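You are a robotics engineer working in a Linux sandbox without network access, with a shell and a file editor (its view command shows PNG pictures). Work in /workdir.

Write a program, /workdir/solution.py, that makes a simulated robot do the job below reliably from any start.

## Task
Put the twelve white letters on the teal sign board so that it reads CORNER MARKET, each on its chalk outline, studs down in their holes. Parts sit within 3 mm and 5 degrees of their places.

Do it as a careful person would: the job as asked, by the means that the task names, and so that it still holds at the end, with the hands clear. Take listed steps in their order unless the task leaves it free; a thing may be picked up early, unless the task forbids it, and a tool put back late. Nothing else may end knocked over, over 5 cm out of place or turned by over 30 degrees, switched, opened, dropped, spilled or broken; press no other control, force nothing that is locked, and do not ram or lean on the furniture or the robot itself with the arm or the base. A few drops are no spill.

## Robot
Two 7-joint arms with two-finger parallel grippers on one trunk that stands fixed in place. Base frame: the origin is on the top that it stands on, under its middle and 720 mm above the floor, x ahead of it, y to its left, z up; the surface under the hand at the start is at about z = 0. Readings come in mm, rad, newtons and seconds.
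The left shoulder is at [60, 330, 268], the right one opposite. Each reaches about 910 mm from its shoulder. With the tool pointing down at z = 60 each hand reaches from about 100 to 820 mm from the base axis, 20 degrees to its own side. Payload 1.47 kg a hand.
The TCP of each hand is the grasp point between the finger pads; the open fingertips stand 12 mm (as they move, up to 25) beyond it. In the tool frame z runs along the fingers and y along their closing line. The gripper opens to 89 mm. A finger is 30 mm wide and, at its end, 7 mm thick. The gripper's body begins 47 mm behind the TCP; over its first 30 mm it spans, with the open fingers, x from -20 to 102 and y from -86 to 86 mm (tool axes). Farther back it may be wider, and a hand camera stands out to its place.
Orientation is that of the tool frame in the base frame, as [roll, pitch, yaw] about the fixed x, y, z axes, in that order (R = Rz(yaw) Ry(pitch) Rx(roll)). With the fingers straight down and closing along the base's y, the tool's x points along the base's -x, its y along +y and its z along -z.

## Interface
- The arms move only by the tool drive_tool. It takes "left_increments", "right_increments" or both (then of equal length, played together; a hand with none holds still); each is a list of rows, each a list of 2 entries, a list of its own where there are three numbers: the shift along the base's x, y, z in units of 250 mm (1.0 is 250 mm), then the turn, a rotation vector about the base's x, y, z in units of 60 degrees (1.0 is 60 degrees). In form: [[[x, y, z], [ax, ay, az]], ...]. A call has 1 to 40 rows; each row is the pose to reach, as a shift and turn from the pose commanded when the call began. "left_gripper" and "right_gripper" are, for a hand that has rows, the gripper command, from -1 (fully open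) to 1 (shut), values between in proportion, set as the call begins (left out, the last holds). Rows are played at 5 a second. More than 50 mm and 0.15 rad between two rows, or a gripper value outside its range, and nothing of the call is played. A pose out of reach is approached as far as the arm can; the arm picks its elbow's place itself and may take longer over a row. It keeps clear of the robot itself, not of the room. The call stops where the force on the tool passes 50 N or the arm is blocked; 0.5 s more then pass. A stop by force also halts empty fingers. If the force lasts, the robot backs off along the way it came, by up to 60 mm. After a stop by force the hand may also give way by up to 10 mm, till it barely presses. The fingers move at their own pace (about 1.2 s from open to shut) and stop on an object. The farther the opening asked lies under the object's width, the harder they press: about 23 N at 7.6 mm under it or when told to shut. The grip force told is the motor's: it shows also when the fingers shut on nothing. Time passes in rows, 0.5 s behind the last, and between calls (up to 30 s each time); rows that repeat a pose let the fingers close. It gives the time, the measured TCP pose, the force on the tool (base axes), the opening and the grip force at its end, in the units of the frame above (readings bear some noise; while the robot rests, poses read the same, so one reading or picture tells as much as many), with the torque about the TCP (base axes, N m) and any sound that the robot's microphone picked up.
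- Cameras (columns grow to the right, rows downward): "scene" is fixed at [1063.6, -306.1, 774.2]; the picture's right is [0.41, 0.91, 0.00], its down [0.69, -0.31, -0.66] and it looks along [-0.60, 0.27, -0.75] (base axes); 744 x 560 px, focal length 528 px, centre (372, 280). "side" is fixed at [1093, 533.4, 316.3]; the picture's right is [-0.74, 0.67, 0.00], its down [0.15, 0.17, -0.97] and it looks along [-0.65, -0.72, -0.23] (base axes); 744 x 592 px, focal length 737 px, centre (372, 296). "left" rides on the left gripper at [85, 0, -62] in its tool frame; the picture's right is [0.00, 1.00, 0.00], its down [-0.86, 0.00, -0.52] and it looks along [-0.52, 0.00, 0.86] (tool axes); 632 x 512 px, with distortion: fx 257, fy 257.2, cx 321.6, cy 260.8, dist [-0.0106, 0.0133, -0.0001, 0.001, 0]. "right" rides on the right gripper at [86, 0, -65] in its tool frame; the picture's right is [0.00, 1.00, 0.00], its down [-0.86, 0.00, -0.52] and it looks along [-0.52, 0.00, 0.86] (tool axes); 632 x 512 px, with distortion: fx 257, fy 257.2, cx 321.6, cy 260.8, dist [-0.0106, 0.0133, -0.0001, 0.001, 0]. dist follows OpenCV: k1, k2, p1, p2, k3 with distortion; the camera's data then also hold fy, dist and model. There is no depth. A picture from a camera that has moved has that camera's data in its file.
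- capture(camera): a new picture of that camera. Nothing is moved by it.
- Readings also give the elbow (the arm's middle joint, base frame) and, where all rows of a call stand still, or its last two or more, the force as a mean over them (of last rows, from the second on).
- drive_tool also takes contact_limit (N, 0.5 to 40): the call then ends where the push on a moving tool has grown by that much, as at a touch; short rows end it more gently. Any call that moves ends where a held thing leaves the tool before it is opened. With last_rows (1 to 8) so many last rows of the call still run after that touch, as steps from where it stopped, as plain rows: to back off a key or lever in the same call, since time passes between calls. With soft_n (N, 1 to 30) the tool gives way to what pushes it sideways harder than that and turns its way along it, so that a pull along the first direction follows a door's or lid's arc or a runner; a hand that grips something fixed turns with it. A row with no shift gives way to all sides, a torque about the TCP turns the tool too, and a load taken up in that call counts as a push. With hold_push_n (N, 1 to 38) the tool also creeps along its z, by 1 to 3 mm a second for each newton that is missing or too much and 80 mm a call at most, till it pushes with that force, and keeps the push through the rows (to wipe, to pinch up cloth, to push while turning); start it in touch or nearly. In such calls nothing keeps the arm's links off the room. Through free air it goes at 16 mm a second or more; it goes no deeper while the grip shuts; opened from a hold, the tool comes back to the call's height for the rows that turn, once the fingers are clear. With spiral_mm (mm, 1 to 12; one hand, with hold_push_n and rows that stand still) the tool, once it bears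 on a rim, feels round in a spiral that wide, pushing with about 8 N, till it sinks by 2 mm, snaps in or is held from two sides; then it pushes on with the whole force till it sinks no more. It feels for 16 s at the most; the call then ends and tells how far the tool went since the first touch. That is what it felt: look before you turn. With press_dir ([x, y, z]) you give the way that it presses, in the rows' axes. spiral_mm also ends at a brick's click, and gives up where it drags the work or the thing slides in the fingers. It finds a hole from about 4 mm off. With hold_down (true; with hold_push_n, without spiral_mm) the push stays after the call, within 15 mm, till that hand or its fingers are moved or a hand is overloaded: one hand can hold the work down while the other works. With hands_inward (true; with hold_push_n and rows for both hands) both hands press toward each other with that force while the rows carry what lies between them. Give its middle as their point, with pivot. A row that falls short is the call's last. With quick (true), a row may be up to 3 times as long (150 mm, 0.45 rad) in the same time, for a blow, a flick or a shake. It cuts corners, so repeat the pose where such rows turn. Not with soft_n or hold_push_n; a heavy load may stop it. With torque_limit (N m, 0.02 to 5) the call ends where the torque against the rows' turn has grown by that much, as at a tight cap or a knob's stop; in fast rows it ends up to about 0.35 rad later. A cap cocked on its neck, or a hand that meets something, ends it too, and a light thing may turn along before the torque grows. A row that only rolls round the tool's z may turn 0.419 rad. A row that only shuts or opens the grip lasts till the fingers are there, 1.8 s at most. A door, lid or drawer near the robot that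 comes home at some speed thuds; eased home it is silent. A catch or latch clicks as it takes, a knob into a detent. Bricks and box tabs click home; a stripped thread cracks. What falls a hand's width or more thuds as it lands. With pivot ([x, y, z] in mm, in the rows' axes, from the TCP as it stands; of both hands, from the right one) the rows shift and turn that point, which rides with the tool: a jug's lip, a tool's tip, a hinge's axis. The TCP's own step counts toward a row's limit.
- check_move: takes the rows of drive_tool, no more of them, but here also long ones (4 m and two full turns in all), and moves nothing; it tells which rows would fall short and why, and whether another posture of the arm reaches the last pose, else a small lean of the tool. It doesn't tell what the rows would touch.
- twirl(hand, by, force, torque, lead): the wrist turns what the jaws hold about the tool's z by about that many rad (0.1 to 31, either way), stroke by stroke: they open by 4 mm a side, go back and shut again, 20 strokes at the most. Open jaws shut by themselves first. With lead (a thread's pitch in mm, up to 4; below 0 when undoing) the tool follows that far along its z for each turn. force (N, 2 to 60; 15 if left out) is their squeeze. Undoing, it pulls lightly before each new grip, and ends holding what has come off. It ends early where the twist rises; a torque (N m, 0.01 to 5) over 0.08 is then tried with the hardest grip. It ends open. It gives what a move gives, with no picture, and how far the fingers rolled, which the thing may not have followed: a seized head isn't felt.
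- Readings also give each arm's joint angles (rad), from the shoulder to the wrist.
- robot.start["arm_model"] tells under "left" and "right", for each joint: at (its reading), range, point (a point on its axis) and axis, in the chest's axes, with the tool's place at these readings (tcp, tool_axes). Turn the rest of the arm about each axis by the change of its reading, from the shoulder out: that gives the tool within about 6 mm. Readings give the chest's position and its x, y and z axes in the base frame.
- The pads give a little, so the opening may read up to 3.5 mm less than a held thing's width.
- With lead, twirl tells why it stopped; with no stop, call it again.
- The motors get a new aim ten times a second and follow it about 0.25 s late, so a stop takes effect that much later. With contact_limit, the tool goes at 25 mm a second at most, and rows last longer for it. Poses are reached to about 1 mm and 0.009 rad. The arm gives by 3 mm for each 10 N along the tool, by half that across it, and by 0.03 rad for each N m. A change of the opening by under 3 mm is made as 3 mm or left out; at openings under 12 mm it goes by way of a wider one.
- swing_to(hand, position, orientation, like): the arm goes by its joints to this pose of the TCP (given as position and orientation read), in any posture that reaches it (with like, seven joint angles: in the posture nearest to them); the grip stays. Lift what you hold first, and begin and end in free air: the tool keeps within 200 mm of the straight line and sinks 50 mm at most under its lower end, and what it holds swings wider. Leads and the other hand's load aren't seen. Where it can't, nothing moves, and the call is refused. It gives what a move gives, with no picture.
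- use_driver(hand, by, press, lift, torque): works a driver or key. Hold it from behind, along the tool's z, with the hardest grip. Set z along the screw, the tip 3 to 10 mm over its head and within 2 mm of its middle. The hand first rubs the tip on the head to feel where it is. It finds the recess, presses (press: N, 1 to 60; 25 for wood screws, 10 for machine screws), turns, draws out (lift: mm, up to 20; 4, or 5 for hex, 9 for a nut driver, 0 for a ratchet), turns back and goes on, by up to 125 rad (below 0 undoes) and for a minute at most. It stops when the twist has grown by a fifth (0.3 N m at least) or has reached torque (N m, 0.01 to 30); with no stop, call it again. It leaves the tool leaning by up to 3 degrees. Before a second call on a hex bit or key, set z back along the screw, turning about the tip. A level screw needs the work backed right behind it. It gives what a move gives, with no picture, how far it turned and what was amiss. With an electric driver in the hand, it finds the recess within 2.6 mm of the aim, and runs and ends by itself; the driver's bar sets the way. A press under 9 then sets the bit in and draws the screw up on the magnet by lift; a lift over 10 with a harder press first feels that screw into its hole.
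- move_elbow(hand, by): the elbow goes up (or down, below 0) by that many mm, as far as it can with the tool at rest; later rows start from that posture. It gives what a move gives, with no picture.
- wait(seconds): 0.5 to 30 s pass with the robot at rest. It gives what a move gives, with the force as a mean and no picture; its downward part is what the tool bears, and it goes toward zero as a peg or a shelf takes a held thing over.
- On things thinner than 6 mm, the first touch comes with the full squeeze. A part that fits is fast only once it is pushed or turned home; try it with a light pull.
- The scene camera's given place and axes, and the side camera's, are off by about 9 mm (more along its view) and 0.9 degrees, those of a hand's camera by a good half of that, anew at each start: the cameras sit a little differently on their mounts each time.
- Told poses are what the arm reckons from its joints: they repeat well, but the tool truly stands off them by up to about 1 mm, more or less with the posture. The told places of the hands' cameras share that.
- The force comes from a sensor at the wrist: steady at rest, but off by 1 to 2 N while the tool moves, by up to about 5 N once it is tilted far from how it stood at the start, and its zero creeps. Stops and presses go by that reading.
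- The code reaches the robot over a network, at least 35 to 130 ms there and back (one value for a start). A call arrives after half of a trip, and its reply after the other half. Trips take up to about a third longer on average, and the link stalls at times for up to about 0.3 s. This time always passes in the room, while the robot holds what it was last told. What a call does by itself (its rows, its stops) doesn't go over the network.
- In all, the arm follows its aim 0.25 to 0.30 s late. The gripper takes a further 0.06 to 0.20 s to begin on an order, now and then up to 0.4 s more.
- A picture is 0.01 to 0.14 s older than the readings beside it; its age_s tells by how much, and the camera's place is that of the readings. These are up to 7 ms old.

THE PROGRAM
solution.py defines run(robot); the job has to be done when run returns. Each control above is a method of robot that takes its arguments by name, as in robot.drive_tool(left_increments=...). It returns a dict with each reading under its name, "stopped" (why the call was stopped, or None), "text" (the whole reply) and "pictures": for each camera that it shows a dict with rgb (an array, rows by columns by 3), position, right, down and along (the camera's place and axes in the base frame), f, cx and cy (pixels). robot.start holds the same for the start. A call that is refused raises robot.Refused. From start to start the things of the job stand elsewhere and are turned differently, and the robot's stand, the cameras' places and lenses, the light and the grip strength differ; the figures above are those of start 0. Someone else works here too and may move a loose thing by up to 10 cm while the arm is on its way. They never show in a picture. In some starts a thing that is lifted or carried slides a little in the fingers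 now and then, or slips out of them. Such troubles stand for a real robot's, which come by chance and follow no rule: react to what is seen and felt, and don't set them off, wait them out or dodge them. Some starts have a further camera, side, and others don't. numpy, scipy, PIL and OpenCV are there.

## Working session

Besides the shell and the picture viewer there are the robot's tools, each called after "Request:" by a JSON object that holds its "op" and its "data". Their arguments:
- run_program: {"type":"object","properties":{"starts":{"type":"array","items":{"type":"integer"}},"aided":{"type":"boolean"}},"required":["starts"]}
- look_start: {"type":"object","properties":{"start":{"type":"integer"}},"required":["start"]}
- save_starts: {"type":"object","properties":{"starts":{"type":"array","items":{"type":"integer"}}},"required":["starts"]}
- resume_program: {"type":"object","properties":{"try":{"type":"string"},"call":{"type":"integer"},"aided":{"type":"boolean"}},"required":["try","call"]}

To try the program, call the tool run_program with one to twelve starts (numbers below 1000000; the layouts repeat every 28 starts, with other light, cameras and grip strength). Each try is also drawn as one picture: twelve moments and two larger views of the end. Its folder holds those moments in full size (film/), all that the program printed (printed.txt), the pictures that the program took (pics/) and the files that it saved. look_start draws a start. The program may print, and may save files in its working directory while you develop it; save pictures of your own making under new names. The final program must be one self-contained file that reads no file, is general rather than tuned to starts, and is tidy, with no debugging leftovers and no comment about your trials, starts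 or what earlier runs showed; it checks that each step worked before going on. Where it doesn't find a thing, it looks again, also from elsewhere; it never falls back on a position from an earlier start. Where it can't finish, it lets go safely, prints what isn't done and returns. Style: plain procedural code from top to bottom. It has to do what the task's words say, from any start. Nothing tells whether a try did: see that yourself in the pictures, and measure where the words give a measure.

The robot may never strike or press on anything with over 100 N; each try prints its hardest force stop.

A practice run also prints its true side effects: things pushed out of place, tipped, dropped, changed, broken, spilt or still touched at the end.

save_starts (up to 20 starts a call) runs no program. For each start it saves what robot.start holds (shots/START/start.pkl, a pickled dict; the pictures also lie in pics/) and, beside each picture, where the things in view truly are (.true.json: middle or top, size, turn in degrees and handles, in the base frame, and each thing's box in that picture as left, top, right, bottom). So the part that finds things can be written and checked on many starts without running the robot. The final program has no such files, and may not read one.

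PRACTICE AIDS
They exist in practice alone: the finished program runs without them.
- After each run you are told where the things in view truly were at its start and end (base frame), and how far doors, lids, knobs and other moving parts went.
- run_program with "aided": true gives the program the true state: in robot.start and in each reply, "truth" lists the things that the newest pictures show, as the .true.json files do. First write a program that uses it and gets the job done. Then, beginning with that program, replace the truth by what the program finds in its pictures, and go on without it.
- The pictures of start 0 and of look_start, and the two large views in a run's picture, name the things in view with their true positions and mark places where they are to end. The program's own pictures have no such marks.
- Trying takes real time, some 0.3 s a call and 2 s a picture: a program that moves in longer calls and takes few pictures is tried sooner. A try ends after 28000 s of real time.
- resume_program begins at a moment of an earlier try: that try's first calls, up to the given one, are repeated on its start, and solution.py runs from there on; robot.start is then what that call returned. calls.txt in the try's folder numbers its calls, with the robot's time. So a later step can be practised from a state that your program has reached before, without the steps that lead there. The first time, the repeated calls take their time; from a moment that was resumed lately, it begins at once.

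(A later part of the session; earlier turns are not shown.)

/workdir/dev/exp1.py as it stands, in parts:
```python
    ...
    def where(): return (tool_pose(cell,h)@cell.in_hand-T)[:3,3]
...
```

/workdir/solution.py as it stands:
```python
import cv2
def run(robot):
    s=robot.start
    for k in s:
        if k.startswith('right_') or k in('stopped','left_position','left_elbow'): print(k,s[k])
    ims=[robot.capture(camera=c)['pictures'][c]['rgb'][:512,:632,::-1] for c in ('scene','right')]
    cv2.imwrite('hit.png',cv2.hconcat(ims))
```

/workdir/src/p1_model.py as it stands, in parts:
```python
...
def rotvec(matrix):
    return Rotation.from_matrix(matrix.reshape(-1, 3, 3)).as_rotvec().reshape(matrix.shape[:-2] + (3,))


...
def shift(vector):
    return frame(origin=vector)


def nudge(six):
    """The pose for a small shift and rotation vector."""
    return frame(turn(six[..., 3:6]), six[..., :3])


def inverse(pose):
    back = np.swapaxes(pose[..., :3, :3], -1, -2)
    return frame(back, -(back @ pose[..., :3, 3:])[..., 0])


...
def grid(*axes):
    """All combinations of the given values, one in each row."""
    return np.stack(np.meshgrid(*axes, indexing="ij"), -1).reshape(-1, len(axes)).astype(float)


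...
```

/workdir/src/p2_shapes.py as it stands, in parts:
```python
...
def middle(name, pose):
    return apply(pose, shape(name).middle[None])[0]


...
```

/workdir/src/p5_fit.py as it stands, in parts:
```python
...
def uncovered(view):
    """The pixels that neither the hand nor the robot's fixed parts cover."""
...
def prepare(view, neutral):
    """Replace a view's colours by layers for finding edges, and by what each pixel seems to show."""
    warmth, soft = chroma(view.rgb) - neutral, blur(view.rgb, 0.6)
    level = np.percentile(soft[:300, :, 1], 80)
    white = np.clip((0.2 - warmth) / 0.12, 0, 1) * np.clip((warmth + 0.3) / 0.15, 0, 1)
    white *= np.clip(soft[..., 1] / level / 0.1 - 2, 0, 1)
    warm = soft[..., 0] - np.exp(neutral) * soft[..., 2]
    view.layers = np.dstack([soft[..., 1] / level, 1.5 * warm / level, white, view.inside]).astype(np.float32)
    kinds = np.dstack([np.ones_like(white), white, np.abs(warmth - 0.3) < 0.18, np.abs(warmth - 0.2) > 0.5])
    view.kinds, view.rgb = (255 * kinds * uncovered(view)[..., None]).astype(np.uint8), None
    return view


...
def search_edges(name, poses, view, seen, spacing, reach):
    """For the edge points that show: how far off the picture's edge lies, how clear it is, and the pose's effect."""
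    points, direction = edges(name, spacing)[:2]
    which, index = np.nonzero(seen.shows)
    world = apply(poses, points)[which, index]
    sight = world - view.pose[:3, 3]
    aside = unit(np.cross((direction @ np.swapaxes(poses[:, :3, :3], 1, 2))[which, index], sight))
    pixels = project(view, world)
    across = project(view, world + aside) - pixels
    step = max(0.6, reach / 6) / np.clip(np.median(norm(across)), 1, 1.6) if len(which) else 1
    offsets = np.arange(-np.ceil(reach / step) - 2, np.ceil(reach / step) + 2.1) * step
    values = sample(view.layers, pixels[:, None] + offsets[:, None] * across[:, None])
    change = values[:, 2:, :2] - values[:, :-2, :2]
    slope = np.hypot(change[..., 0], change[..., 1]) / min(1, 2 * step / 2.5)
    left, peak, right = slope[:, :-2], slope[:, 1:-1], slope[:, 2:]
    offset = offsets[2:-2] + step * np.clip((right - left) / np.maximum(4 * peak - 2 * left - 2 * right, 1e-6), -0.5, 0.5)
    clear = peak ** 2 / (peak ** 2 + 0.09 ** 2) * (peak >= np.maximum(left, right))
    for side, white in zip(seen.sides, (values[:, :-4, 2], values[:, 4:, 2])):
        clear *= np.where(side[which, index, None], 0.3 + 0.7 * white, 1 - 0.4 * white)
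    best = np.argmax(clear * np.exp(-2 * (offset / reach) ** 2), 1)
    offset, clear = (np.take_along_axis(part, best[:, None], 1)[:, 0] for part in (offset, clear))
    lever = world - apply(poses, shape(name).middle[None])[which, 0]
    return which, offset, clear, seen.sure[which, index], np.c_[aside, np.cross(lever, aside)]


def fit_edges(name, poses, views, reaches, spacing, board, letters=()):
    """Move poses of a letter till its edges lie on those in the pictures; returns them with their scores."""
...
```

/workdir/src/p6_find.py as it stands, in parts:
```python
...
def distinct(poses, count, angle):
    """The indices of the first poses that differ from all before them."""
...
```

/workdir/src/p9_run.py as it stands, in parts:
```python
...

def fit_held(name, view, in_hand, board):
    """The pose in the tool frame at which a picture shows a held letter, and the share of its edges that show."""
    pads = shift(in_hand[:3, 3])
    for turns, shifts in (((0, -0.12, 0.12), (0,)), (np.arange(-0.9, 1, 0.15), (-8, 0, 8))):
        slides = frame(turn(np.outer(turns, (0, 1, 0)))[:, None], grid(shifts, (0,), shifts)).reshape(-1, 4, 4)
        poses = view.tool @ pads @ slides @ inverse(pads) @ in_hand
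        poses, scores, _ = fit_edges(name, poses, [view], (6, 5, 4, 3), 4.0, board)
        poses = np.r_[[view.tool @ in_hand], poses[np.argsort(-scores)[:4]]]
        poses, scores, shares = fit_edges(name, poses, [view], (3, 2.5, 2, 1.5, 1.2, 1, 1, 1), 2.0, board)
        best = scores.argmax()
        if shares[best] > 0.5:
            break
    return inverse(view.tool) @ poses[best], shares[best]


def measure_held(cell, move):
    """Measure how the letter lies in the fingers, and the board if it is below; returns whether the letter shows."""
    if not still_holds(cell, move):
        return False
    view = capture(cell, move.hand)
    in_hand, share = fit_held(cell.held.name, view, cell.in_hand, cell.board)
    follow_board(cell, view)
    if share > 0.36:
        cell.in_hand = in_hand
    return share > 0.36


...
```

View /workdir/view/a.jpg

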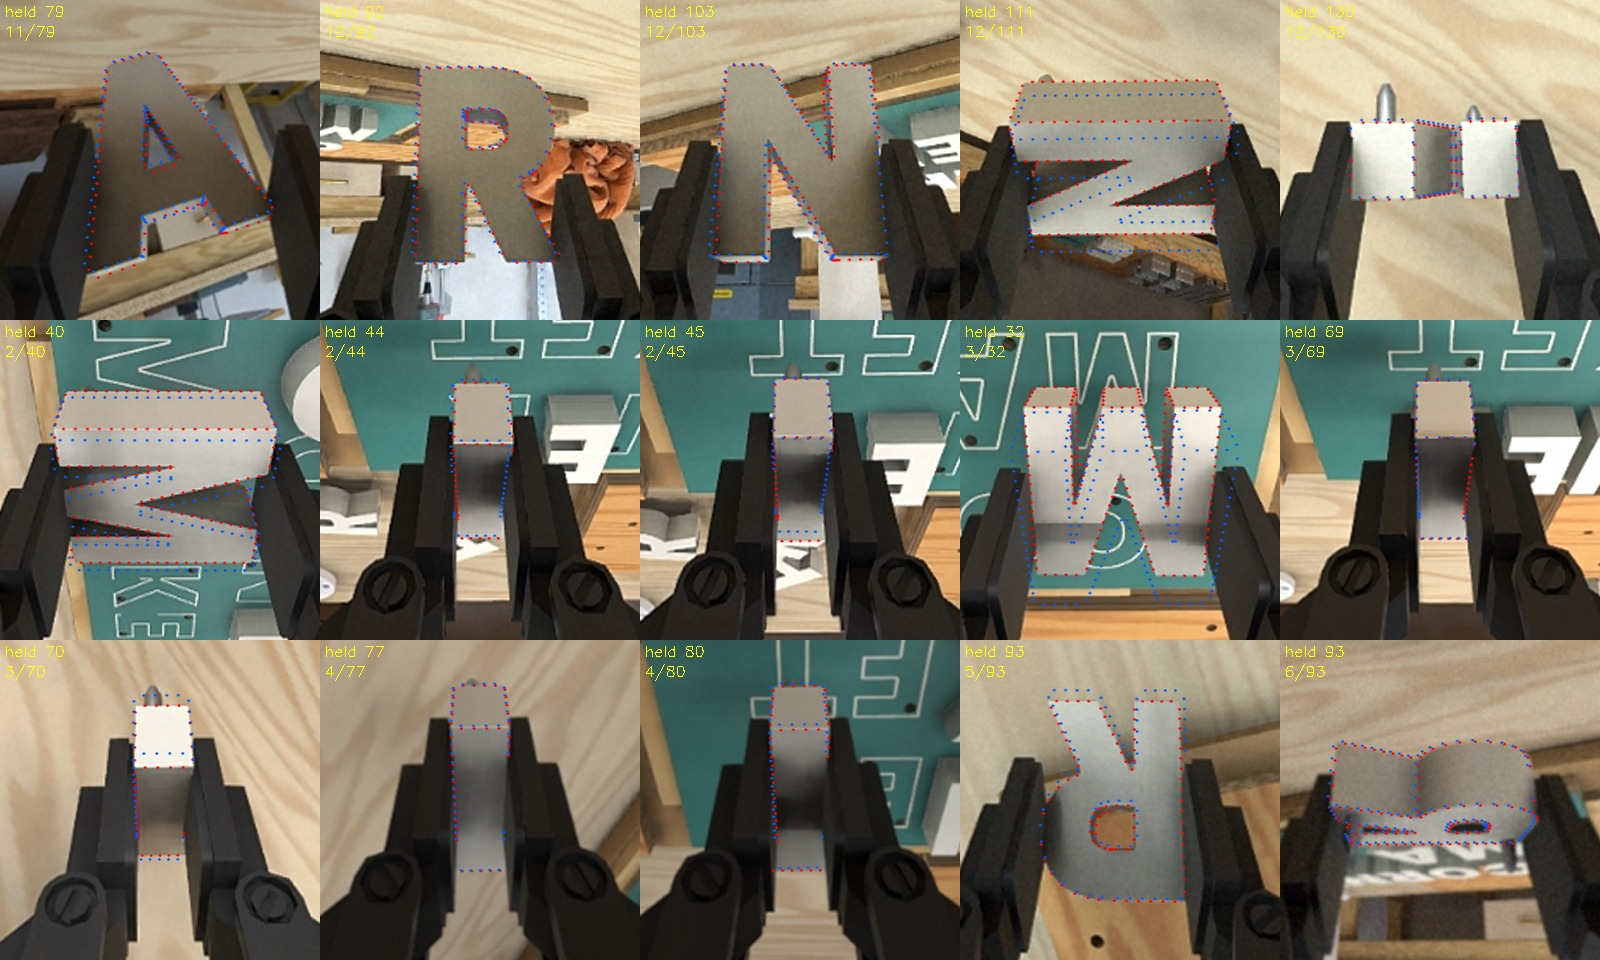

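```bash
cd /workdir && python3 - <<'EOF'
def sub(f,a,b):
    s=open(f).read(); assert a in s,(f,a); open(f,'w').write(s.replace(a,b))
sub('src/p5_fit.py',"clear *= np.where(side[which, index, None], 0.3 + 0.7 * white, 1 - 0.4 * white)","clear *= 1 - view.colour_weight * np.where(side[which, index, None], 0.7 - 0.7 * white, 0.4 * white)")
sub('src/p5_fit.py',"""    view.kinds, view.rgb = (255 * kinds * uncovered(view)[..., None]).astype(np.uint8), None
""","""    view.kinds = (255 * kinds * uncovered(view)[..., None]).astype(np.uint8)
    view.colour_weight, view.rgb = 1.0, None
""")
s=open('src/p9_run.py').read()
a=s.index('def fit_held('); b=s.index('def measure_held(')
s=s[:a]+'''def fit_held(name, view, in_hand, board):
    """The pose in the tool frame at which a picture shows a held letter, and the share of its edges that show."""
    view.colour_weight = 0.25  # in the hand's shade a letter takes on the colours round it
    centre = shift(middle(name, in_hand))
    slides = grid((-8, 0, 8), (0,), (-8, 0, 8), (0,), np.arange(-4, 5) * 0.15, (0,))
    poses = view.tool @ centre @ nudge(slides) @ inverse(centre) @ in_hand
    for reaches, spacing in (((6, 5, 4, 3), 4.0), ((3, 2.5, 2, 1.5, 1.2, 1, 1, 1), 2.0)):
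        poses, scores, shares = fit_edges(name, np.r_[[view.tool @ in_hand], poses], [view], reaches, spacing, board)
        slid = inverse(view.tool @ centre) @ poses @ inverse(in_hand) @ centre
        scores -= np.abs(np.c_[slid[:, :3, 3], rotvec(slid[:, :3, :3])]) @ (0.7, 2, 0.7, 80, 30, 80)
        order = np.argsort(-scores)
        poses, shares = poses[order][distinct(poses[order], 8, 0.03)], shares[order]
    return inverse(view.tool) @ poses[0], shares[0]


'''+s[b:]
open('src/p9_run.py','w').write(s)
EOF
export OPENBLAS_NUM_THREADS=1; python3 dev/a4.py '011_*'
```

```text
289 t 49 median [0.81 0.56 0.86 0.01 0.02 0.86] p90 [1.8  1.59 0.9  0.21 0.28 0.9 ] share p5 0.7614132438783737
moved: 12/56A:2.6,0,0.88 12/59E:3.2,4,0.85 12/99N:2.7,1,0.74 12/111N:4.9,0,0.85 12/112N:4.7,1,0.94 12/168R:2.8,1,0.72 2/40M:3.5,2,0.92 2/58R:3.0,0,0.89 2/90E:1.6,4,0.78 3/32M:12.7,10,0.89 3/48R:2.8,4,0.80 3/60A:3.6,0,0.88 3/70T:2.3,5,0.89 3/71T:3.2,1,0.83 3/102K:4.6,2,0.85 4/87E:0.6,4,0.93 4/121R:1.5,4,0.89 5/37R:4.7,2,0.91 5/53R:4.7,2,0.82 5/68N:3.5,1,0.89 5/93R:6.1,5,0.88
unstable: 12/123R:0.9,3,0.69 12/131R:1.8,1,0.69 12/160R:2.0,1,0.68 12/167R:2.2,5,0.84 12/168R:6.4,14,0.52 2/45T:1.4,1,0.80 2/46T:1.8,2,0.81 3/71T:2.9,1,0.83 4/88E:2.8,10,0.58 5/94R:0.4,2,0.86
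```

```bash
cd /workdir; ls; ls src dev; wc -l src/*; cat mk.sh; cat dev/trace.py
```

```text
__pycache__
dev
mk.sh
pics
runs
shots
solution.py
src
start0
view
dev:
a1.py
a2.py
a3.py
a4.py
a5.py
base0.py
cal0.pkl
cal0.py
cal1.npy
cal1.py
cal2.py
cal3.py
cal_1.pkl
cal_11.pkl
cal_12.pkl
cal_14.pkl
cal_19.pkl
cal_22.pkl
cal_24.pkl
cal_25.pkl
cal_26.pkl
cal_32.pkl
cal_5.pkl
cell_1.pkl
cell_11.pkl
cell_12.pkl
cell_14.pkl
cell_19.pkl
cell_22.pkl
cell_24.pkl
cell_25.pkl
cell_26.pkl
cell_32.pkl
cell_5.pkl
chroma.py
collect.py
exp1.py
explib.py
geo0.py
jig.py
kin0.py
lib.py
prep.py
shapes.py
sheet.py
summ.py
t1.py
t2.py
t3.py
t4.py
t5.py
t6.py
t7.py
t8.py
trace.py

src:
p1_model.py
p2_shapes.py
p3_arm.py
p4_camera.py
p5_fit.py
p6_find.py
p7_plan.py
p8_survey.py
p9_run.py
  125 src/p1_model.py
  151 src/p2_shapes.py
  196 src/p3_arm.py
  157 src/p4_camera.py
  156 src/p5_fit.py
  218 src/p6_find.py
  192 src/p7_plan.py
  153 src/p8_survey.py
  242 src/p9_run.py
 1590 total
#!/bin/bash
# mk.sh [extra files]: build solution.py
cd /workdir && cat src/p*.py "$@" > solution.py && python3 -m py_compile solution.py && wc -l solution.py


# ======== development tracing
import time as _t, pickle as _p, os as _os
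np.set_printoptions(precision=1,suppress=True,linewidth=220)
_S=SimpleNamespace(n=0,cell=None,t0=_t.time(),last=None,recs=[],fit=None)
def _log(*a): print('[%d %.0f|%d]'%(_S.n,_S.cell.readings['clock'] if _S.cell else 0,_t.time()-_S.t0),*a,flush=True)
def _desc(l,pose=None):
    p=l.pose if pose is None else pose; c=apply(p,np.array([[0,0,4.]]))[0]
    return '%s(%.0f,%.0f,%.0f y%.0f t%.0f)'%(l.name,*c,np.degrees(np.arctan2(p[1,0],p[0,0])),np.degrees(np.arccos(np.clip(p[2,2],-1,1))))
def _d6(a,b): return '%s %s'%(a[:3,3]-b[:3,3],np.degrees(rotvec(a[:3,:3]@b[:3,:3].T)))
def _wrap(name):
    def deco(f):
        g=globals()[name]; globals()[name]=lambda *a,**k: f(g,*a,**k)
    return deco
_mv=make_view; _drive=drive
def make_view(pic,hand,tool,opening):
    v=_mv(pic,hand,tool,opening); v.raw=v.rgb.astype(np.uint8); v.no=_S.n; _S.n+=hand!='scene'; _S.last=v; return v
def _keep(tag,v,**k):
    _S.recs.append(dict(tag=tag,no=v.no,png=cv2.imencode('.png',v.raw)[1],pose=v.pose,told=v.told,tool=v.tool,focal=v.focal,centre=v.centre,hand=v.hand,opening=v.opening,inside=np.packbits(v.inside),
        letters=[(l.name,l.pose,l.place) for l in _S.cell.letters],**k))
@_wrap('first_views')
def _(g,cell):
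    _S.cell=cell; r=g(cell)
    for h in cell.boards: _log('cal',h,cell.boards[h][:3,3],'yaw %.2f'%np.degrees(rotvec(cell.boards[h][:3,:3]@turn(np.pi*UP))[2]),'mount',_d6(cell.mount[h],np.eye(4)),'neutral %.2f'%cell.neutral[h])
    return r
@_wrap('rescan')
def _(g,cell,point,radius,views=None):
    before=list(cell.letters); r=g(cell,point,radius,views)
    _log('rescan',point[:2],radius,'n',len(cell.letters),'gone',[_desc(l) for l in before if not any(l is k for k in cell.letters)],'new',[_desc(l)+'%.0f/%.2f'%(l.score,l.share) for l in cell.letters if not any(l is k for k in before)],'doubts',np.round(r).tolist()); return r
@_wrap('recheck')
def _(g,cell,l,views):
    p,pl=l.pose,l.place; g(cell,l,views)
    if pl is not None and l.place is None or apart(p,l.pose)[0]>4 or apart(p,l.pose)[1]>.1: _log('  recheck',_desc(l,p),pl,'->',_desc(l))
@_wrap('tracked')
def _(g,cell,l,pose,views,*a):
    f=g(cell,l,pose,views,*a)
    if len(views)==1: _keep('track',views[0],name=l.name,start=pose,fit=f.pose,place=l.place)
    _log('  track',l.name,len(views),_d6(f.pose,pose),'%.0f/%.2f'%(f.score,f.share)); return f
@_wrap('fit_edges')
def _(g,*a,**k):
    _S.fit=g(*a,**k); return _S.fit
@_wrap('measure_held')
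def _(g,cell,move):
    p=cell.in_hand; n=_S.n; r=g(cell,move)
    if _S.n>n: _keep('held',_S.last,name=cell.held.name,start=_S.last.tool@p,fit=_S.last.tool@cell.in_hand,place=move.place,target=move.target)
    _log('  held',r,_d6(cell.in_hand,p),'%.0f/%.2f'%(_S.fit[1].max(),_S.fit[2][_S.fit[1].argmax()]),'w',opening_of(cell,move.hand)); return r
def _mdesc(m): return m and '%s w%.0f c%.1f -> %s lean %.0f'%(m.hand,m.width,m.cost,m.place if m.place is not None else m.target[:2,3],np.degrees(lean_of(m.target@m.grip)))
@_wrap('take')
def _(g,cell,l,m):
    _log('TAKE',_desc(l),'lean %.0f'%np.degrees(lean_of(l.pose@m.grip)),_mdesc(m)); r=g(cell,l,m)
    if not r: _log('  take FAILED')
    return r
@_wrap('replan')
def _(g,cell,m,tb):
    r=g(cell,m,tb)
    if not r or r.place!=m.place: _log('  replan',_mdesc(r))
    return r
@_wrap('plan_pick')
def _(g,cell,l,hands):
    r=g(cell,l,hands)
    if not r: _log('  NO PLAN',_desc(l))
    return r
for _n in ('deliver','insert','carry','travel','swing'):
    @_wrap(_n)
    def _(g,*a,_n=_n):
        r=g(*a)
        if not r: _log('  '+_n+' FAILED')
        return r
@_wrap('command')
def _(g,cell,control,**k):
    try: r=g(cell,control,**k)
    except cell.robot.Refused as e: _log('  REFUSED',str(e)[:200]); raise
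    if r and 'contact_limit' not in k or 'hold_push_n' in k: _log('  stop:',control,r,'|',cell.readings['text'][:300].replace('\n',' '))
    return r
@_wrap('drive')
def _(g,cell,hand,pose,step=35.,opening=None,**k):
    r=g(cell,hand,pose,step,opening,**k)
    if (k and not r and step>=5) or opening==0 and abs(cell.readings[hand+'_wrist_force'][2])>4: _log('   drive',r,'off',tool_pose(cell,hand)[:3,3]-pose[:3,3],'F',np.array(cell.readings[hand+'_wrist_force']),'w',opening_of(cell,hand),cell.readings['stopped'] and cell.readings['stopped'][:30])
    return r
@_wrap('lower')
def _(g,cell,m,off,step,**k):
    r=g(cell,m,off,step,**k)
    if step<5: _log('   lower',np.array(off),k.get('contact_limit'),'h %.1f'%r,'err',(tool_pose(cell,m.hand)@cell.in_hand-target_of(cell,m))[:2,3])
    return r
@_wrap('follow_board')
def _(g,cell,v):
    b=cell.boards[v.hand]; g(cell,v); d=(cell.boards[v.hand]-b)[:2,3]
    if norm(d)>.5: _log('   drift',d)
@_wrap('run')
def _(g,robot):
    try: g(robot)
    finally:
        c=_S.cell
        if c is not None: _p.dump(dict(recs=_S.recs,boards=c.boards,mount=c.mount,neutral=c.neutral),open('recs.pkl','wb'))
```

```bash
cd /workdir; cat src/p1* src/p2* src/p3*
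```

```text
"""Set twelve studded letters into the holes of a sign board, so that it reads CORNER MARKET.

The hand cameras are calibrated on the board's holes. Each letter is found by fitting its 3D shape
to several pictures, picked up, turned over or regripped where needed, measured again in the
fingers and lowered into its holes. Lengths are in mm, angles in rad; a pose is a 4x4 matrix.
"""
from functools import lru_cache
from types import SimpleNamespace

import cv2
import numpy as np
from scipy.optimize import least_squares
from scipy.spatial import ConvexHull
from scipy.spatial.transform import Rotation

# ---------------------------------------------------------------- the parts

# A letter's frame: x to its right, y to its top, z out of its face, origin in the middle of its back.
THICK, STUD_LENGTH = 18.0, 10.0
STUD_PROFILE = [(-1, 2.5), (-2.5, 2.5), (-4, 2.5), (-5.5, 2.3), (-7, 2.0), (-8.5, 1.6), (-10, 1.1)]  # height, radius
OUTLINES = {
    "A": ["-25.8,-28 -7.8,28 7.8,28 25.8,-28 11.4,-28 8.7,-19 -8.7,-19 -11.4,-28", "0,11.3 -5.3,-7.1 5.3,-7.1"],
    "C": ["23.7,-7.6 22.4,-12.2 20.3,-16.5 17.1,-20.9 12.9,-24.5 8,-26.8 2.6,-27.8 -2.8,-27.7 -8.1,-26.5 "
          "-12.9,-23.9 -17,-20.2 -20,-15.7 -22.1,-10.7 -23.3,-5.4 -23.7,0 -23.3,5.4 -22.1,10.7 -20,15.7 -17,20.2 "
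          "-12.9,23.9 -8.1,26.5 -2.8,27.7 2.6,27.8 8,26.8 12.9,24.5 17.1,20.9 20.3,16.5 22.4,12.2 23.7,7.6 9.1,7.6 "
          "7.7,10.1 5.7,12.2 2.5,13.7 -1,13.9 -4.4,12.8 -7.1,10.4 -8.9,7.2 -9.8,3.7 -10.1,0 -9.8,-3.7 -8.9,-7.2 "
          "-7.1,-10.4 -4.4,-12.8 -1,-13.9 2.5,-13.7 5.7,-12.2 7.7,-10.1 9.1,-7.6"],
    "E": ["-15.8,-28 -15.8,28 15.8,28 15.8,15.6 -2,15.6 -2,6.3 13.7,6.3 13.7,-5.5 -2,-5.5 -2,-15.6 15.8,-15.6 "
          "15.8,-28"],
    "K": ["-22.8,-28 -22.8,28 -9.2,28 -9.2,3.7 6.2,28 21.9,28 3.8,0.8 22.8,-28 6.4,-28 -9.2,-3.3 -9.2,-28"],
    "M": ["-26.1,-28 -26.1,28 -11.1,28 0,-8.7 11.1,28 26.1,28 26.1,-28 13.8,-28 13.8,4.1 5.1,-28 -5.1,-28 "
          "-13.8,4.1 -13.8,-28"],
    "N": ["-22.8,-28 -22.8,28 -9.2,28 9.2,-3.5 9.2,28 22.8,28 22.8,-28 9.2,-28 -9.2,3.5 -9.2,-28"],
    "O": ["0,27.9 5,27.3 9.6,25.4 13.6,22.4 16.9,18.7 19.4,14.4 21,9.7 22,4.9 22.3,0 22,-4.9 21,-9.7 19.4,-14.4 "
          "16.9,-18.7 13.6,-22.4 9.6,-25.4 5,-27.3 0,-27.9 -5,-27.3 -9.6,-25.4 -13.6,-22.4 -16.9,-18.7 -19.4,-14.4 "
          "-21,-9.7 -22,-4.9 -22.3,0 -22,4.9 -21,9.7 -19.4,14.4 -16.9,18.7 -13.6,22.4 -9.6,25.4 -5,27.3",
          "0,-13.9 3.7,-13.1 6.7,-10.9 8.7,-7.7 9.7,-4 10,0 9.7,4 8.7,7.7 6.7,10.9 3.7,13.1 0,13.9 -3.7,13.1 "
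          "-6.7,10.9 -8.7,7.7 -9.7,4 -10,0 -9.7,-4 -8.7,-7.7 -6.7,-10.9 -3.7,-13.1"],
    "R": ["-20.1,-28 -20.1,28 1.3,28 7.3,27.2 11.3,25.6 14.7,23.1 17.2,19.8 18.9,16 19.7,11.8 19.6,7.6 18.7,3.5 "
          "16.8,-0.2 14,-3.4 8.8,-5.9 20.1,-28 4.9,-28 -5.1,-7.1 -6.5,-7.1 -6.5,-28",
          "-6.5,15 -6.5,3.2 0.2,3.2 2.7,3.6 4,4.3 5.5,6.3 6,9 5.5,11.8 4,13.8 2.7,14.5 0.2,15"],
    "T": ["-6.8,-28 -6.8,15.6 -19.8,15.6 -19.8,28 19.8,28 19.8,15.6 6.8,15.6 6.8,-28"],
}
STUDS = {"A": [(-18.9, -23), (4.1, 23)], "C": [(-5.8, -22), (9.2, 21)], "E": [(-11.1, 23), (10.9, -23)],
         "K": [(-18, 23), (13, -23)], "M": [(-20.8, -23), (21.2, 23)], "N": [(-18, -23), (18, 23)],
         "O": [(0, -23), (0, 23)], "R": [(-15, 23), (12, -23)], "T": [(-15.2, 23), (1.8, -23)]}
REVERSIBLE = "NO"  # the same after half a turn, studs included

# The board's frame lies in the middle of its face, with x along the text.
BOARD_HEIGHT = 26.0
PLACES = [("C", -121.2, 41), ("O", -67, 41), ("R", -17, 41), ("N", 34, 41), ("E", 81.1, 41), ("R", 125, 41),
          ("M", -125.2, -41), ("A", -65.1, -41), ("R", -11, -41), ("K", 40, -41), ("E", 87.1, -41), ("T", 131.2, -41)]
HOLES = np.array([(x + u, y + v, 0) for name, x, y in PLACES for u, v in STUDS[name]])

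HANDS = ("left", "right")
CAMERA_PLACE = np.array([85.0, 0.0, -63.0])  # in the tool frame
UP = np.array([0.0, 0.0, 1.0])


# ---------------------------------------------------------------- geometry

def turn(vector):
    """Rotation matrices from rotation vectors."""
    vector = np.asarray(vector, float)
    return Rotation.from_rotvec(vector.reshape(-1, 3)).as_matrix().reshape(vector.shape[:-1] + (3, 3))


def rotvec(matrix):
    return Rotation.from_matrix(matrix.reshape(-1, 3, 3)).as_rotvec().reshape(matrix.shape[:-2] + (3,))


def frame(rotation=np.eye(3), origin=(0, 0, 0)):
    rotation, origin = np.asarray(rotation, float), np.asarray(origin, float)
    pose = np.zeros(np.broadcast_shapes(rotation.shape[:-2], origin.shape[:-1]) + (4, 4))
    pose[..., :3, :3], pose[..., :3, 3], pose[..., 3, 3] = rotation, origin, 1
    return pose


def shift(vector):
    return frame(origin=vector)


def nudge(six):
    """The pose for a small shift and rotation vector."""
    return frame(turn(six[..., 3:6]), six[..., :3])


def inverse(pose):
    back = np.swapaxes(pose[..., :3, :3], -1, -2)
    return frame(back, -(back @ pose[..., :3, 3:])[..., 0])


def apply(pose, points):
    return points @ np.swapaxes(pose[..., :3, :3], -1, -2) + pose[..., None, :3, 3]


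def norm(vectors):
    return np.linalg.norm(vectors, axis=-1)


def unit(vectors):
    return vectors / np.maximum(norm(vectors), 1e-9)[..., None]


def apart(a, b):
    """Distance and angle between two poses."""
    return norm(a[..., :3, 3] - b[..., :3, 3]), norm(rotvec(a[..., :3, :3] @ np.swapaxes(b[..., :3, :3], -1, -2)))


def grid(*axes):
    """All combinations of the given values, one in each row."""
    return np.stack(np.meshgrid(*axes, indexing="ij"), -1).reshape(-1, len(axes)).astype(float)


def circle(count):
    """Points spread evenly round the unit circle."""
    angles = np.arange(count) * 2 * np.pi / count
    return np.c_[np.cos(angles), np.sin(angles)]


def onto(a, b):
    """The shortest rotations that take the directions a to b."""
    axis = np.cross(a, b + 1e-7)
    return turn(unit(axis) * np.arctan2(norm(axis), np.sum(a * b, -1))[..., None])


# ---------------------------------------------------------------- shapes of letters, hand and jig

def along_ring(ring, spacing, inset=0.0):
    """Evenly spread points on a polygon's sides, with the sides' directions."""
    points, directions = [], []
    for a, b in zip(ring, np.roll(ring, -1, 0)):
        length = norm(b - a)
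        spare = inset if length > 7 else 0
        count = max(1, round((length - 2 * spare) / spacing))
        steps = spare + (np.arange(count) + 0.5) / count * (length - 2 * spare)
        points.append(a + np.outer(steps, unit(b - a)))
        directions.append(np.tile(unit(b - a), (count, 1)))
    return np.concatenate(points), np.concatenate(directions)


def at_height(points, z):
    return np.c_[points, np.full(len(points), float(z))]


def outward(directions):
    """The normals of the walls that run in these directions."""
    return np.c_[-directions[:, 1], directions[:, 0], np.zeros(len(directions))]


@lru_cache(None)
def shape(name):
    """A letter's outline in the forms that seeing and gripping need."""
    rings = [np.array([pair.split(",") for pair in text.split()], float) for text in OUTLINES[name]]
    filled = np.zeros((321, 321), np.uint8)
    cv2.fillPoly(filled, [np.round((ring + 40) * 64).astype(np.int32) for ring in rings], 1, shift=4)
    depth = (cv2.distanceTransform(filled, cv2.DIST_L2, 5) - cv2.distanceTransform(1 - filled, cv2.DIST_L2, 5)) / 4
    flat = grid(np.arange(-28, 28.1), np.arange(-28, 28.1))
    flat = flat[sample(depth, (flat + 40) * 4) > 0]
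    studs = np.array(STUDS[name], float)
    pins = np.concatenate([at_height((studs[:, None] + radius * circle(8)).reshape(-1, 2), z) for z, radius in STUD_PROFILE])
    border, direction = (np.concatenate(part) for part in zip(*(along_ring(ring, 1.0) for ring in rings)))
    levels = np.linspace(0, THICK, 13)
    walls, wall_normals = np.concatenate([at_height(border, z) for z in levels]), np.tile(outward(direction), (13, 1))
    body = np.r_[walls, at_height(flat, 0), at_height(flat, THICK)]
    normals = np.r_[wall_normals, np.repeat([-UP, UP], len(flat), 0)]
    sparse = np.isin(walls[:, 2], levels[::2])
    tips = np.r_[at_height(rings[0], 0), at_height(rings[0], THICK), pins]
    return SimpleNamespace(rings=rings, depth=depth, flat=flat, pins=pins, body=body, normals=normals,
                           walls=walls[sparse], wall_normals=wall_normals[sparse], skin=np.r_[body, pins],
                           hull=tips[ConvexHull(tips).vertices], middle=np.r_[flat.mean(0), THICK / 2])


def middle(name, pose):
    return apply(pose, shape(name).middle[None])[0]


@lru_cache(None)
def rests(name):
    """The poses, at the origin of a level top, in which a letter lies still; the lowest come first."""
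    form, poses = shape(name), []
    rocking = turn(0.25 * at_height(circle(90), 0))
    for plane in sorted(ConvexHull(form.hull - form.middle).equations, key=lambda plane: -plane[3]):
        pose = frame(onto(-plane[:3], UP)) @ shift(-form.middle)
        heights = -(rocking[:, 2] @ apply(pose, form.hull).T).min(1)
        if heights.min() > 0.2 - plane[3] and all(other[2, :3] @ pose[2, :3] < 0.98 for other in poses):
            poses.append(shift(-plane[3] * UP) @ pose)
    return np.array(poses)


def fingertip(opening):
    """How far the fingertips stand beyond the TCP; the fingers ride on 55 mm links."""
    return np.sqrt(55.0 ** 2 - (opening / 2 - 9.0) ** 2) - 30.0


def hand_boxes(opening):
    """The hand as boxes in the tool frame, each a low and a high corner; the fingers' boxes come first."""
    y, z = opening / 2, fingertip(opening)
    finger = [[(-15.5, y, z - 10), (15.5, y + 7.5, z)], [(-15.5, y, z - 38), (15.5, y + 12, z - 10)],
              [(-15.5, y, z - 50), (15.5, y + 19, z - 38)], [(-14, y - 2, z - 75), (14, y + 36, z - 50)],
              [(-9, y + 10, -85), (9, y + 48, z - 62)]]
    other = [[(a[0], -b[1], a[2]), (b[0], -a[1], b[2])] for a, b in finger]
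    body = [[(-27, -54, -80), (33, 54, -46)], [(-38, -54, -150), (38, 54, -80)], [(-58, -22, -124), (-30, 22, -84)],
            [(76, -15, -104), (114, 15, -58)], [(38, -7, -130), (85, 7, -88)], [(-40, -54, -190), (40, 40, -150)]]
    return np.array([box for pair in zip(finger, other) for box in pair] + body, float)


def box_skin(box, spacing):
    """Points on the surface of a box."""
    points = grid(*[np.linspace(a, b, int(np.ceil((b - a) / spacing)) + 1) for a, b in box.T])
    return points[(np.isclose(points, box[0]) | np.isclose(points, box[1])).any(1)]


@lru_cache(None)
def hand_skin(opening):
    """Points on the finger blades, set closely, and on the rest of the hand."""
    boxes = hand_boxes(opening)
    return (np.concatenate([box_skin(box, 4.0) for box in boxes[:4]]),
            np.concatenate([box_skin(box, 13.0) for box in boxes[4:]]))


# The jig's base plates, racks and stops and the board itself, as boxes in the board's frame.
JIG = np.array([[(-340, -103, -26), (340, 103, -12)], [(-303, 103, -26), (53, 283, -12)],
                [(-295, 109, -12), (45, 279, 0)], [(-322, -95, -12), (-222, 95, 0)], [(222, -95, -12), (322, 95, 0)],
                [(-137, -101, -12), (137, 101, -3)], [(-207, -52, -12), (207, 52, -3)],
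                [(-195, -87, -12), (195, 87, 0)]], float)

# The robot's fixed parts (both arm columns, the mast and its foot), each a line and a radius.
FIXED_PARTS = [((60, 330, 0), (60, 330, 300), 58), ((60, -330, 0), (60, -330, 300), 58),
               ((0, 0, 100), (-160, 0, 830), 18), ((-85, 0, 95), (55, 0, 95), 36), ((0, 0, 0), (0, 0, 50), 46)]

# The height map covers this part of the table with 1 mm cells.
MAP_ORIGIN, MAP_SIZE = np.array([-150.0, -480.0]), (1250, 960)


def stamp(heights, points):
    """Raise a height map to the given points."""
    cells = np.round(points[:, :2] - MAP_ORIGIN).astype(int).clip(0, np.array(MAP_SIZE) - 1)
    np.maximum.at(heights, tuple(cells.T), points[:, 2])


def height_at(heights, points):
    cells = np.round(points[..., :2] - MAP_ORIGIN).astype(np.int32).clip(0, np.array(MAP_SIZE) - 1)
    return heights[cells[..., 0], cells[..., 1]]


def jig_heights(board):
    heights = np.full(MAP_SIZE, board[2, 3] - BOARD_HEIGHT, np.float32)
    for low, high in JIG:
        stamp(heights, apply(board, grid(*[np.arange(a, b + 0.1, 0.5) for a, b in zip(low[:2], high[:2])], [high[2]])))
    return heights


def disc(radius):
    return cv2.getStructuringElement(cv2.MORPH_ELLIPSE, (2 * radius + 1, 2 * radius + 1))


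def obstacles(cell, without=None):
    """Height maps of all that lies on the table, widened by a tight, a fair and a wide margin."""
    heights = cell.clutter.copy()
    for letter in cell.letters:
        if letter is not without and letter is not cell.held:
            stamp(heights, apply(letter.pose, shape(letter.name).skin))
    return SimpleNamespace(tight=cv2.dilate(heights, disc(2)), fair=cv2.dilate(heights, disc(4)),
                           wide=cv2.dilate(heights, disc(9)))


def off_robot(points):
    """The distance of points from the robot's fixed parts."""
    gaps = []
    for a, b, radius in FIXED_PARTS:
        line = np.subtract(b, a)
        part = np.clip((points - a) @ line / (line @ line), 0, 1)
        gaps.append(norm(points - a - part[..., None] * line) - radius)
    return np.min(gaps, 0)


# ---------------------------------------------------------------- the arms

SWIVELS = (0.0, -0.8, 0.8, -1.6, 1.6)  # settings of the third joint, which swings the elbow aside


def make_arm(start, hand):
    """An arm's joint axes in the base frame, and balls that cover its forearm and wrist."""
    model = start["arm_model"][hand]
    chest = frame(np.array(start["chest axes"]).T, start["chest position"])
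    axis, point = unit(np.array(model["axis"]) @ chest[:3, :3].T), apply(chest, np.array(model["point"]))
    twist = np.zeros((7, 4, 4))
    twist[:, :3, :3], twist[:, :3, 3] = np.cross(np.eye(3)[None], axis[:, None]), np.cross(point, axis)
    tool = chest @ frame(np.array(model["tool_axes"]).T, model["tcp"])
    forearm = axis[4] * np.sign(axis[4] @ (point[3] - point[4]))
    balls = [(3, point[4] + forearm * s) for s in range(0, 321, 40)]
    balls += [(5, point[6] - tool[:3, 2] * s) for s in (20, 65, 110)]
    return SimpleNamespace(at=np.array(model["at"]), range=np.array(model["range"]), axis=axis, point=point,
                           twist=twist, tool=tool, balls=balls)


def links(arm, joints):
    """How far each link has moved from where the arm's model shows it."""
    angle = (joints - arm.at)[..., None, None]
    moved = np.eye(4) + np.sin(angle) * arm.twist + (1 - np.cos(angle)) * (arm.twist @ arm.twist)
    for i in range(1, 7):
        moved[..., i, :, :] = moved[..., i - 1, :, :] @ moved[..., i, :, :]
    return moved


def tool_at(arm, joints):
    return links(arm, joints)[..., 6, :, :] @ arm.tool


def solve(arm, poses, joints, swivel=None):
    """Joint angles for tool poses, from a guess, and whether they get there with room to spare."""
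    joints = np.array(joints, float)
    for step in range(12 if swivel is None else 30):
        moved = links(arm, joints)
        tool = moved[..., 6, :, :] @ arm.tool
        error = np.concatenate([(poses[..., :3, 3] - tool[..., :3, 3]) / 300,
                                rotvec(poses[..., :3, :3] @ np.swapaxes(tool[..., :3, :3], -1, -2))], -1)
        axis = (moved[..., :3, :3] @ arm.axis[..., None])[..., 0]
        point = apply(moved, arm.point[:, None])[..., 0, :]
        effect = np.concatenate([np.cross(axis, tool[..., None, :3, 3] - point) / 300, axis], -1)
        change = np.zeros_like(joints)
        if swivel is not None and step < 22:
            change[..., 2] = 0.5 * (swivel - joints[..., 2])
        rest = error - (change[..., None, :] @ effect)[..., 0, :]
        damped = np.swapaxes(effect, -1, -2) @ effect + 1e-3 * np.eye(6)
        change += (effect @ np.linalg.solve(damped, rest[..., None]))[..., 0]
        joints += change / np.maximum(1, 2 * np.abs(change).max(-1, keepdims=True))
        if swivel is not None:
            joints[..., 6] = (joints[..., 6] + np.pi) % (2 * np.pi) - np.pi
        joints[..., 3] = joints[..., 3].clip(0.45, 3.3)
    spare = np.minimum(joints - arm.range[:, 0], arm.range[:, 1] - joints).min(-1)
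    return joints, (norm(error) < 0.003) & (spare > 0.06) & (joints[..., 3] > 0.58)


def arm_clear(arm, joints, room, margin=10.0):
    """Whether the forearm and wrist keep off the table's things and the robot's fixed parts."""
    moved = links(arm, joints)
    balls = np.concatenate([apply(moved[..., link, :, :], ball[None]) for link, ball in arm.balls], -2)
    return ((off_robot(balls) > 45 + margin) & (balls[..., 2] > height_at(room.wide, balls) + 65 + margin)).all(-1)


def postures(cell, hand, poses, room, swivels=(0.0,)):
    """For each tool pose, the usable posture nearest to the present one, and its cost (inf where there is none)."""
    arm, now = cell.arms[hand], joint_angles(cell, hand)
    wrist = poses[:, :3, 3] - 247 * poses[:, :3, 2] - arm.point[0]
    best, best_cost = np.zeros((len(poses), 7)), np.full(len(poses), np.inf)
    usable = norm(wrist) < 730
    for pose in cell.refused[hand]:
        distance, angle = apart(poses, pose)
        usable &= (distance > 75) | (angle > 0.4)
    near = np.nonzero(usable)[0]
    for swivel in swivels if len(near) else ():
        guess = np.tile([0, 0.2, swivel, 1.7, 0, 0.8, 0], (len(near), 1))
        guess[:, 0] = np.arctan2(wrist[near, 1], wrist[near, 0]) * arm.axis[0, 2]
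        tool = tool_at(arm, guess)
        rest = onto(poses[near, :3, 2], tool[:, :3, 2]) @ poses[near, :3, :3] @ np.swapaxes(tool[:, :3, :3], -1, -2)
        guess[:, 6] = np.sum(rotvec(rest) * tool[:, :3, 2], -1) * (arm.axis[6] @ arm.tool[:3, 2])
        joints, reached = solve(arm, poses[near], guess, swivel)
        cost = np.abs(joints - now).max(-1) + 0.3 * np.abs(joints[:, [2, 4]]).sum(-1)
        cost[~(reached & arm_clear(arm, joints, room))] = np.inf
        better = cost < best_cost[near]
        best[near[better]], best_cost[near[better]] = joints[better], cost[better]
    return best, best_cost


def hand_gap(poses, opening, room, extra=None):
    """The least height of the hand, and of any further points in its frame, over the things on the table."""
    blades, rest = hand_skin(round(opening))
    points = apply(poses, np.concatenate([blades[::9], rest[::2]] + ([] if extra is None else [extra])))
    return np.minimum(points[..., 2] - height_at(room.wide, points), 3 * off_robot(points)).min(-1)


# ---------------------------------------------------------------- moving

def command(cell, control, **arguments):
    """Run one of the robot's controls and keep its readings; returns why it stopped, or None."""
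    reply = getattr(cell.robot, control)(**arguments)
    cell.readings = {**cell.readings, **reply}
    return reply["stopped"]


def tool_pose(cell, hand):
    return frame(Rotation.from_euler("xyz", cell.readings[hand + "_orientation"]).as_matrix(),
                 cell.readings[hand + "_position"])


def joint_angles(cell, hand):
    return np.array(cell.readings[hand + "_joint angles"])


def opening_of(cell, hand):
    return cell.readings[hand + "_gripper_width"]


def rows_to(cell, hand, pose, step):
    """Rows for a straight move from the commanded pose."""
    way = pose[:3, 3] - cell.aim[hand][:3, 3]
    spin = rotvec(pose[:3, :3] @ cell.aim[hand][:3, :3].T)
    count = int(np.clip(np.ceil(max(norm(way) / step, norm(spin) / 0.12)), 1, 39))
    return [[(way / 250 * part).tolist(), (np.degrees(spin) / 60 * part).tolist()]
            for part in np.arange(1, count + 1) / count]


def drive(cell, hand, pose, step=35.0, opening=None, **options):
    """Move a tool in a straight line; returns whether it arrived."""
    options[hand + "_increments"] = rows_to(cell, hand, pose, step)
    if opening is not None:
        options[hand + "_gripper"] = float(np.clip(1 - opening / 44.4, -1, 1))
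    stopped = command(cell, "drive_tool", **options)
    distance, angle = apart(tool_pose(cell, hand), pose)
    arrived = not stopped and distance < 4 and angle < 0.05
    cell.aim[hand] = pose if arrived else tool_pose(cell, hand)
    return arrived


def set_opening(cell, hand, opening):
    if abs(opening_of(cell, hand) - opening) > 1.5:
        drive(cell, hand, cell.aim[hand], opening=opening)


def swing(cell, hand, pose, joints):
    """Move an arm by its joints; returns whether it arrived."""
    try:
        stopped = command(cell, "swing_to", hand=hand, position=pose[:3, 3].tolist(), like=joints.tolist(),
                          orientation=Rotation.from_matrix(pose[:3, :3]).as_euler("xyz").tolist())
    except cell.robot.Refused:
        return False
    arrived = not stopped and apart(tool_pose(cell, hand), pose)[0] < 4
    cell.aim[hand] = pose if arrived else tool_pose(cell, hand)
    return arrived


def way_is_clear(cell, hand, joints, room):
    """Whether the hand and what it holds stay well over the table on the joints' direct way through these postures."""
    way = np.concatenate([np.linspace(a, b, 25) for a, b in zip(joints, joints[1:])])
    load = None if cell.held is None else apply(cell.in_hand, shape(cell.held.name).hull)
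    gaps = hand_gap(tool_at(cell.arms[hand], way), opening_of(cell, hand), room, load)
    return gaps.min() > min(25, gaps[0] - 3, gaps[-1] - 3) and arm_clear(cell.arms[hand], way, room, 0).all()


def waypoints(cell, hand, joints, room):
    """The postures to swing through on the way to a posture: a high one first where the direct way is too low."""
    now = joint_angles(cell, hand)
    for lift, blend in np.r_[[(0, 0.5)], grid((0.3, 0.6, 1.0), (0.5, 0.2, 0.8))]:
        via = now + blend * (joints - now)
        via += lift * (np.array([0.6 * via[0], -0.3, 0, 1.9, 0, 1.3, via[6]]) - via)
        if way_is_clear(cell, hand, [now, via, joints], room):
            return [via] if lift else []
    return None


def travel(cell, hand, pose, joints, room):
    """Swing a hand to a pose in free air, with the other hand out of the way; a pose that fails is shunned."""
    park(cell, HANDS[hand == "left"])
    cell.parked.discard(hand)
    way = waypoints(cell, hand, joints, room)
    if way is not None and all(swing(cell, hand, tool_at(cell.arms[hand], via), via) for via in way):
        if swing(cell, hand, pose, joints):
            return True
    cell.refused[hand].append(pose)
    return False


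def park(cell, hand):
    """Swing an empty hand out to its own side, high over the table."""
    if hand not in cell.parked:
        arm = cell.arms[hand]
        joints = np.array([-0.6, -0.6, 0, 2.2, 0, 1.25, np.clip(joint_angles(cell, hand)[6], -2.8, 2.8)])
        if swing(cell, hand, tool_at(arm, joints), joints):
            cell.parked.add(hand)
```

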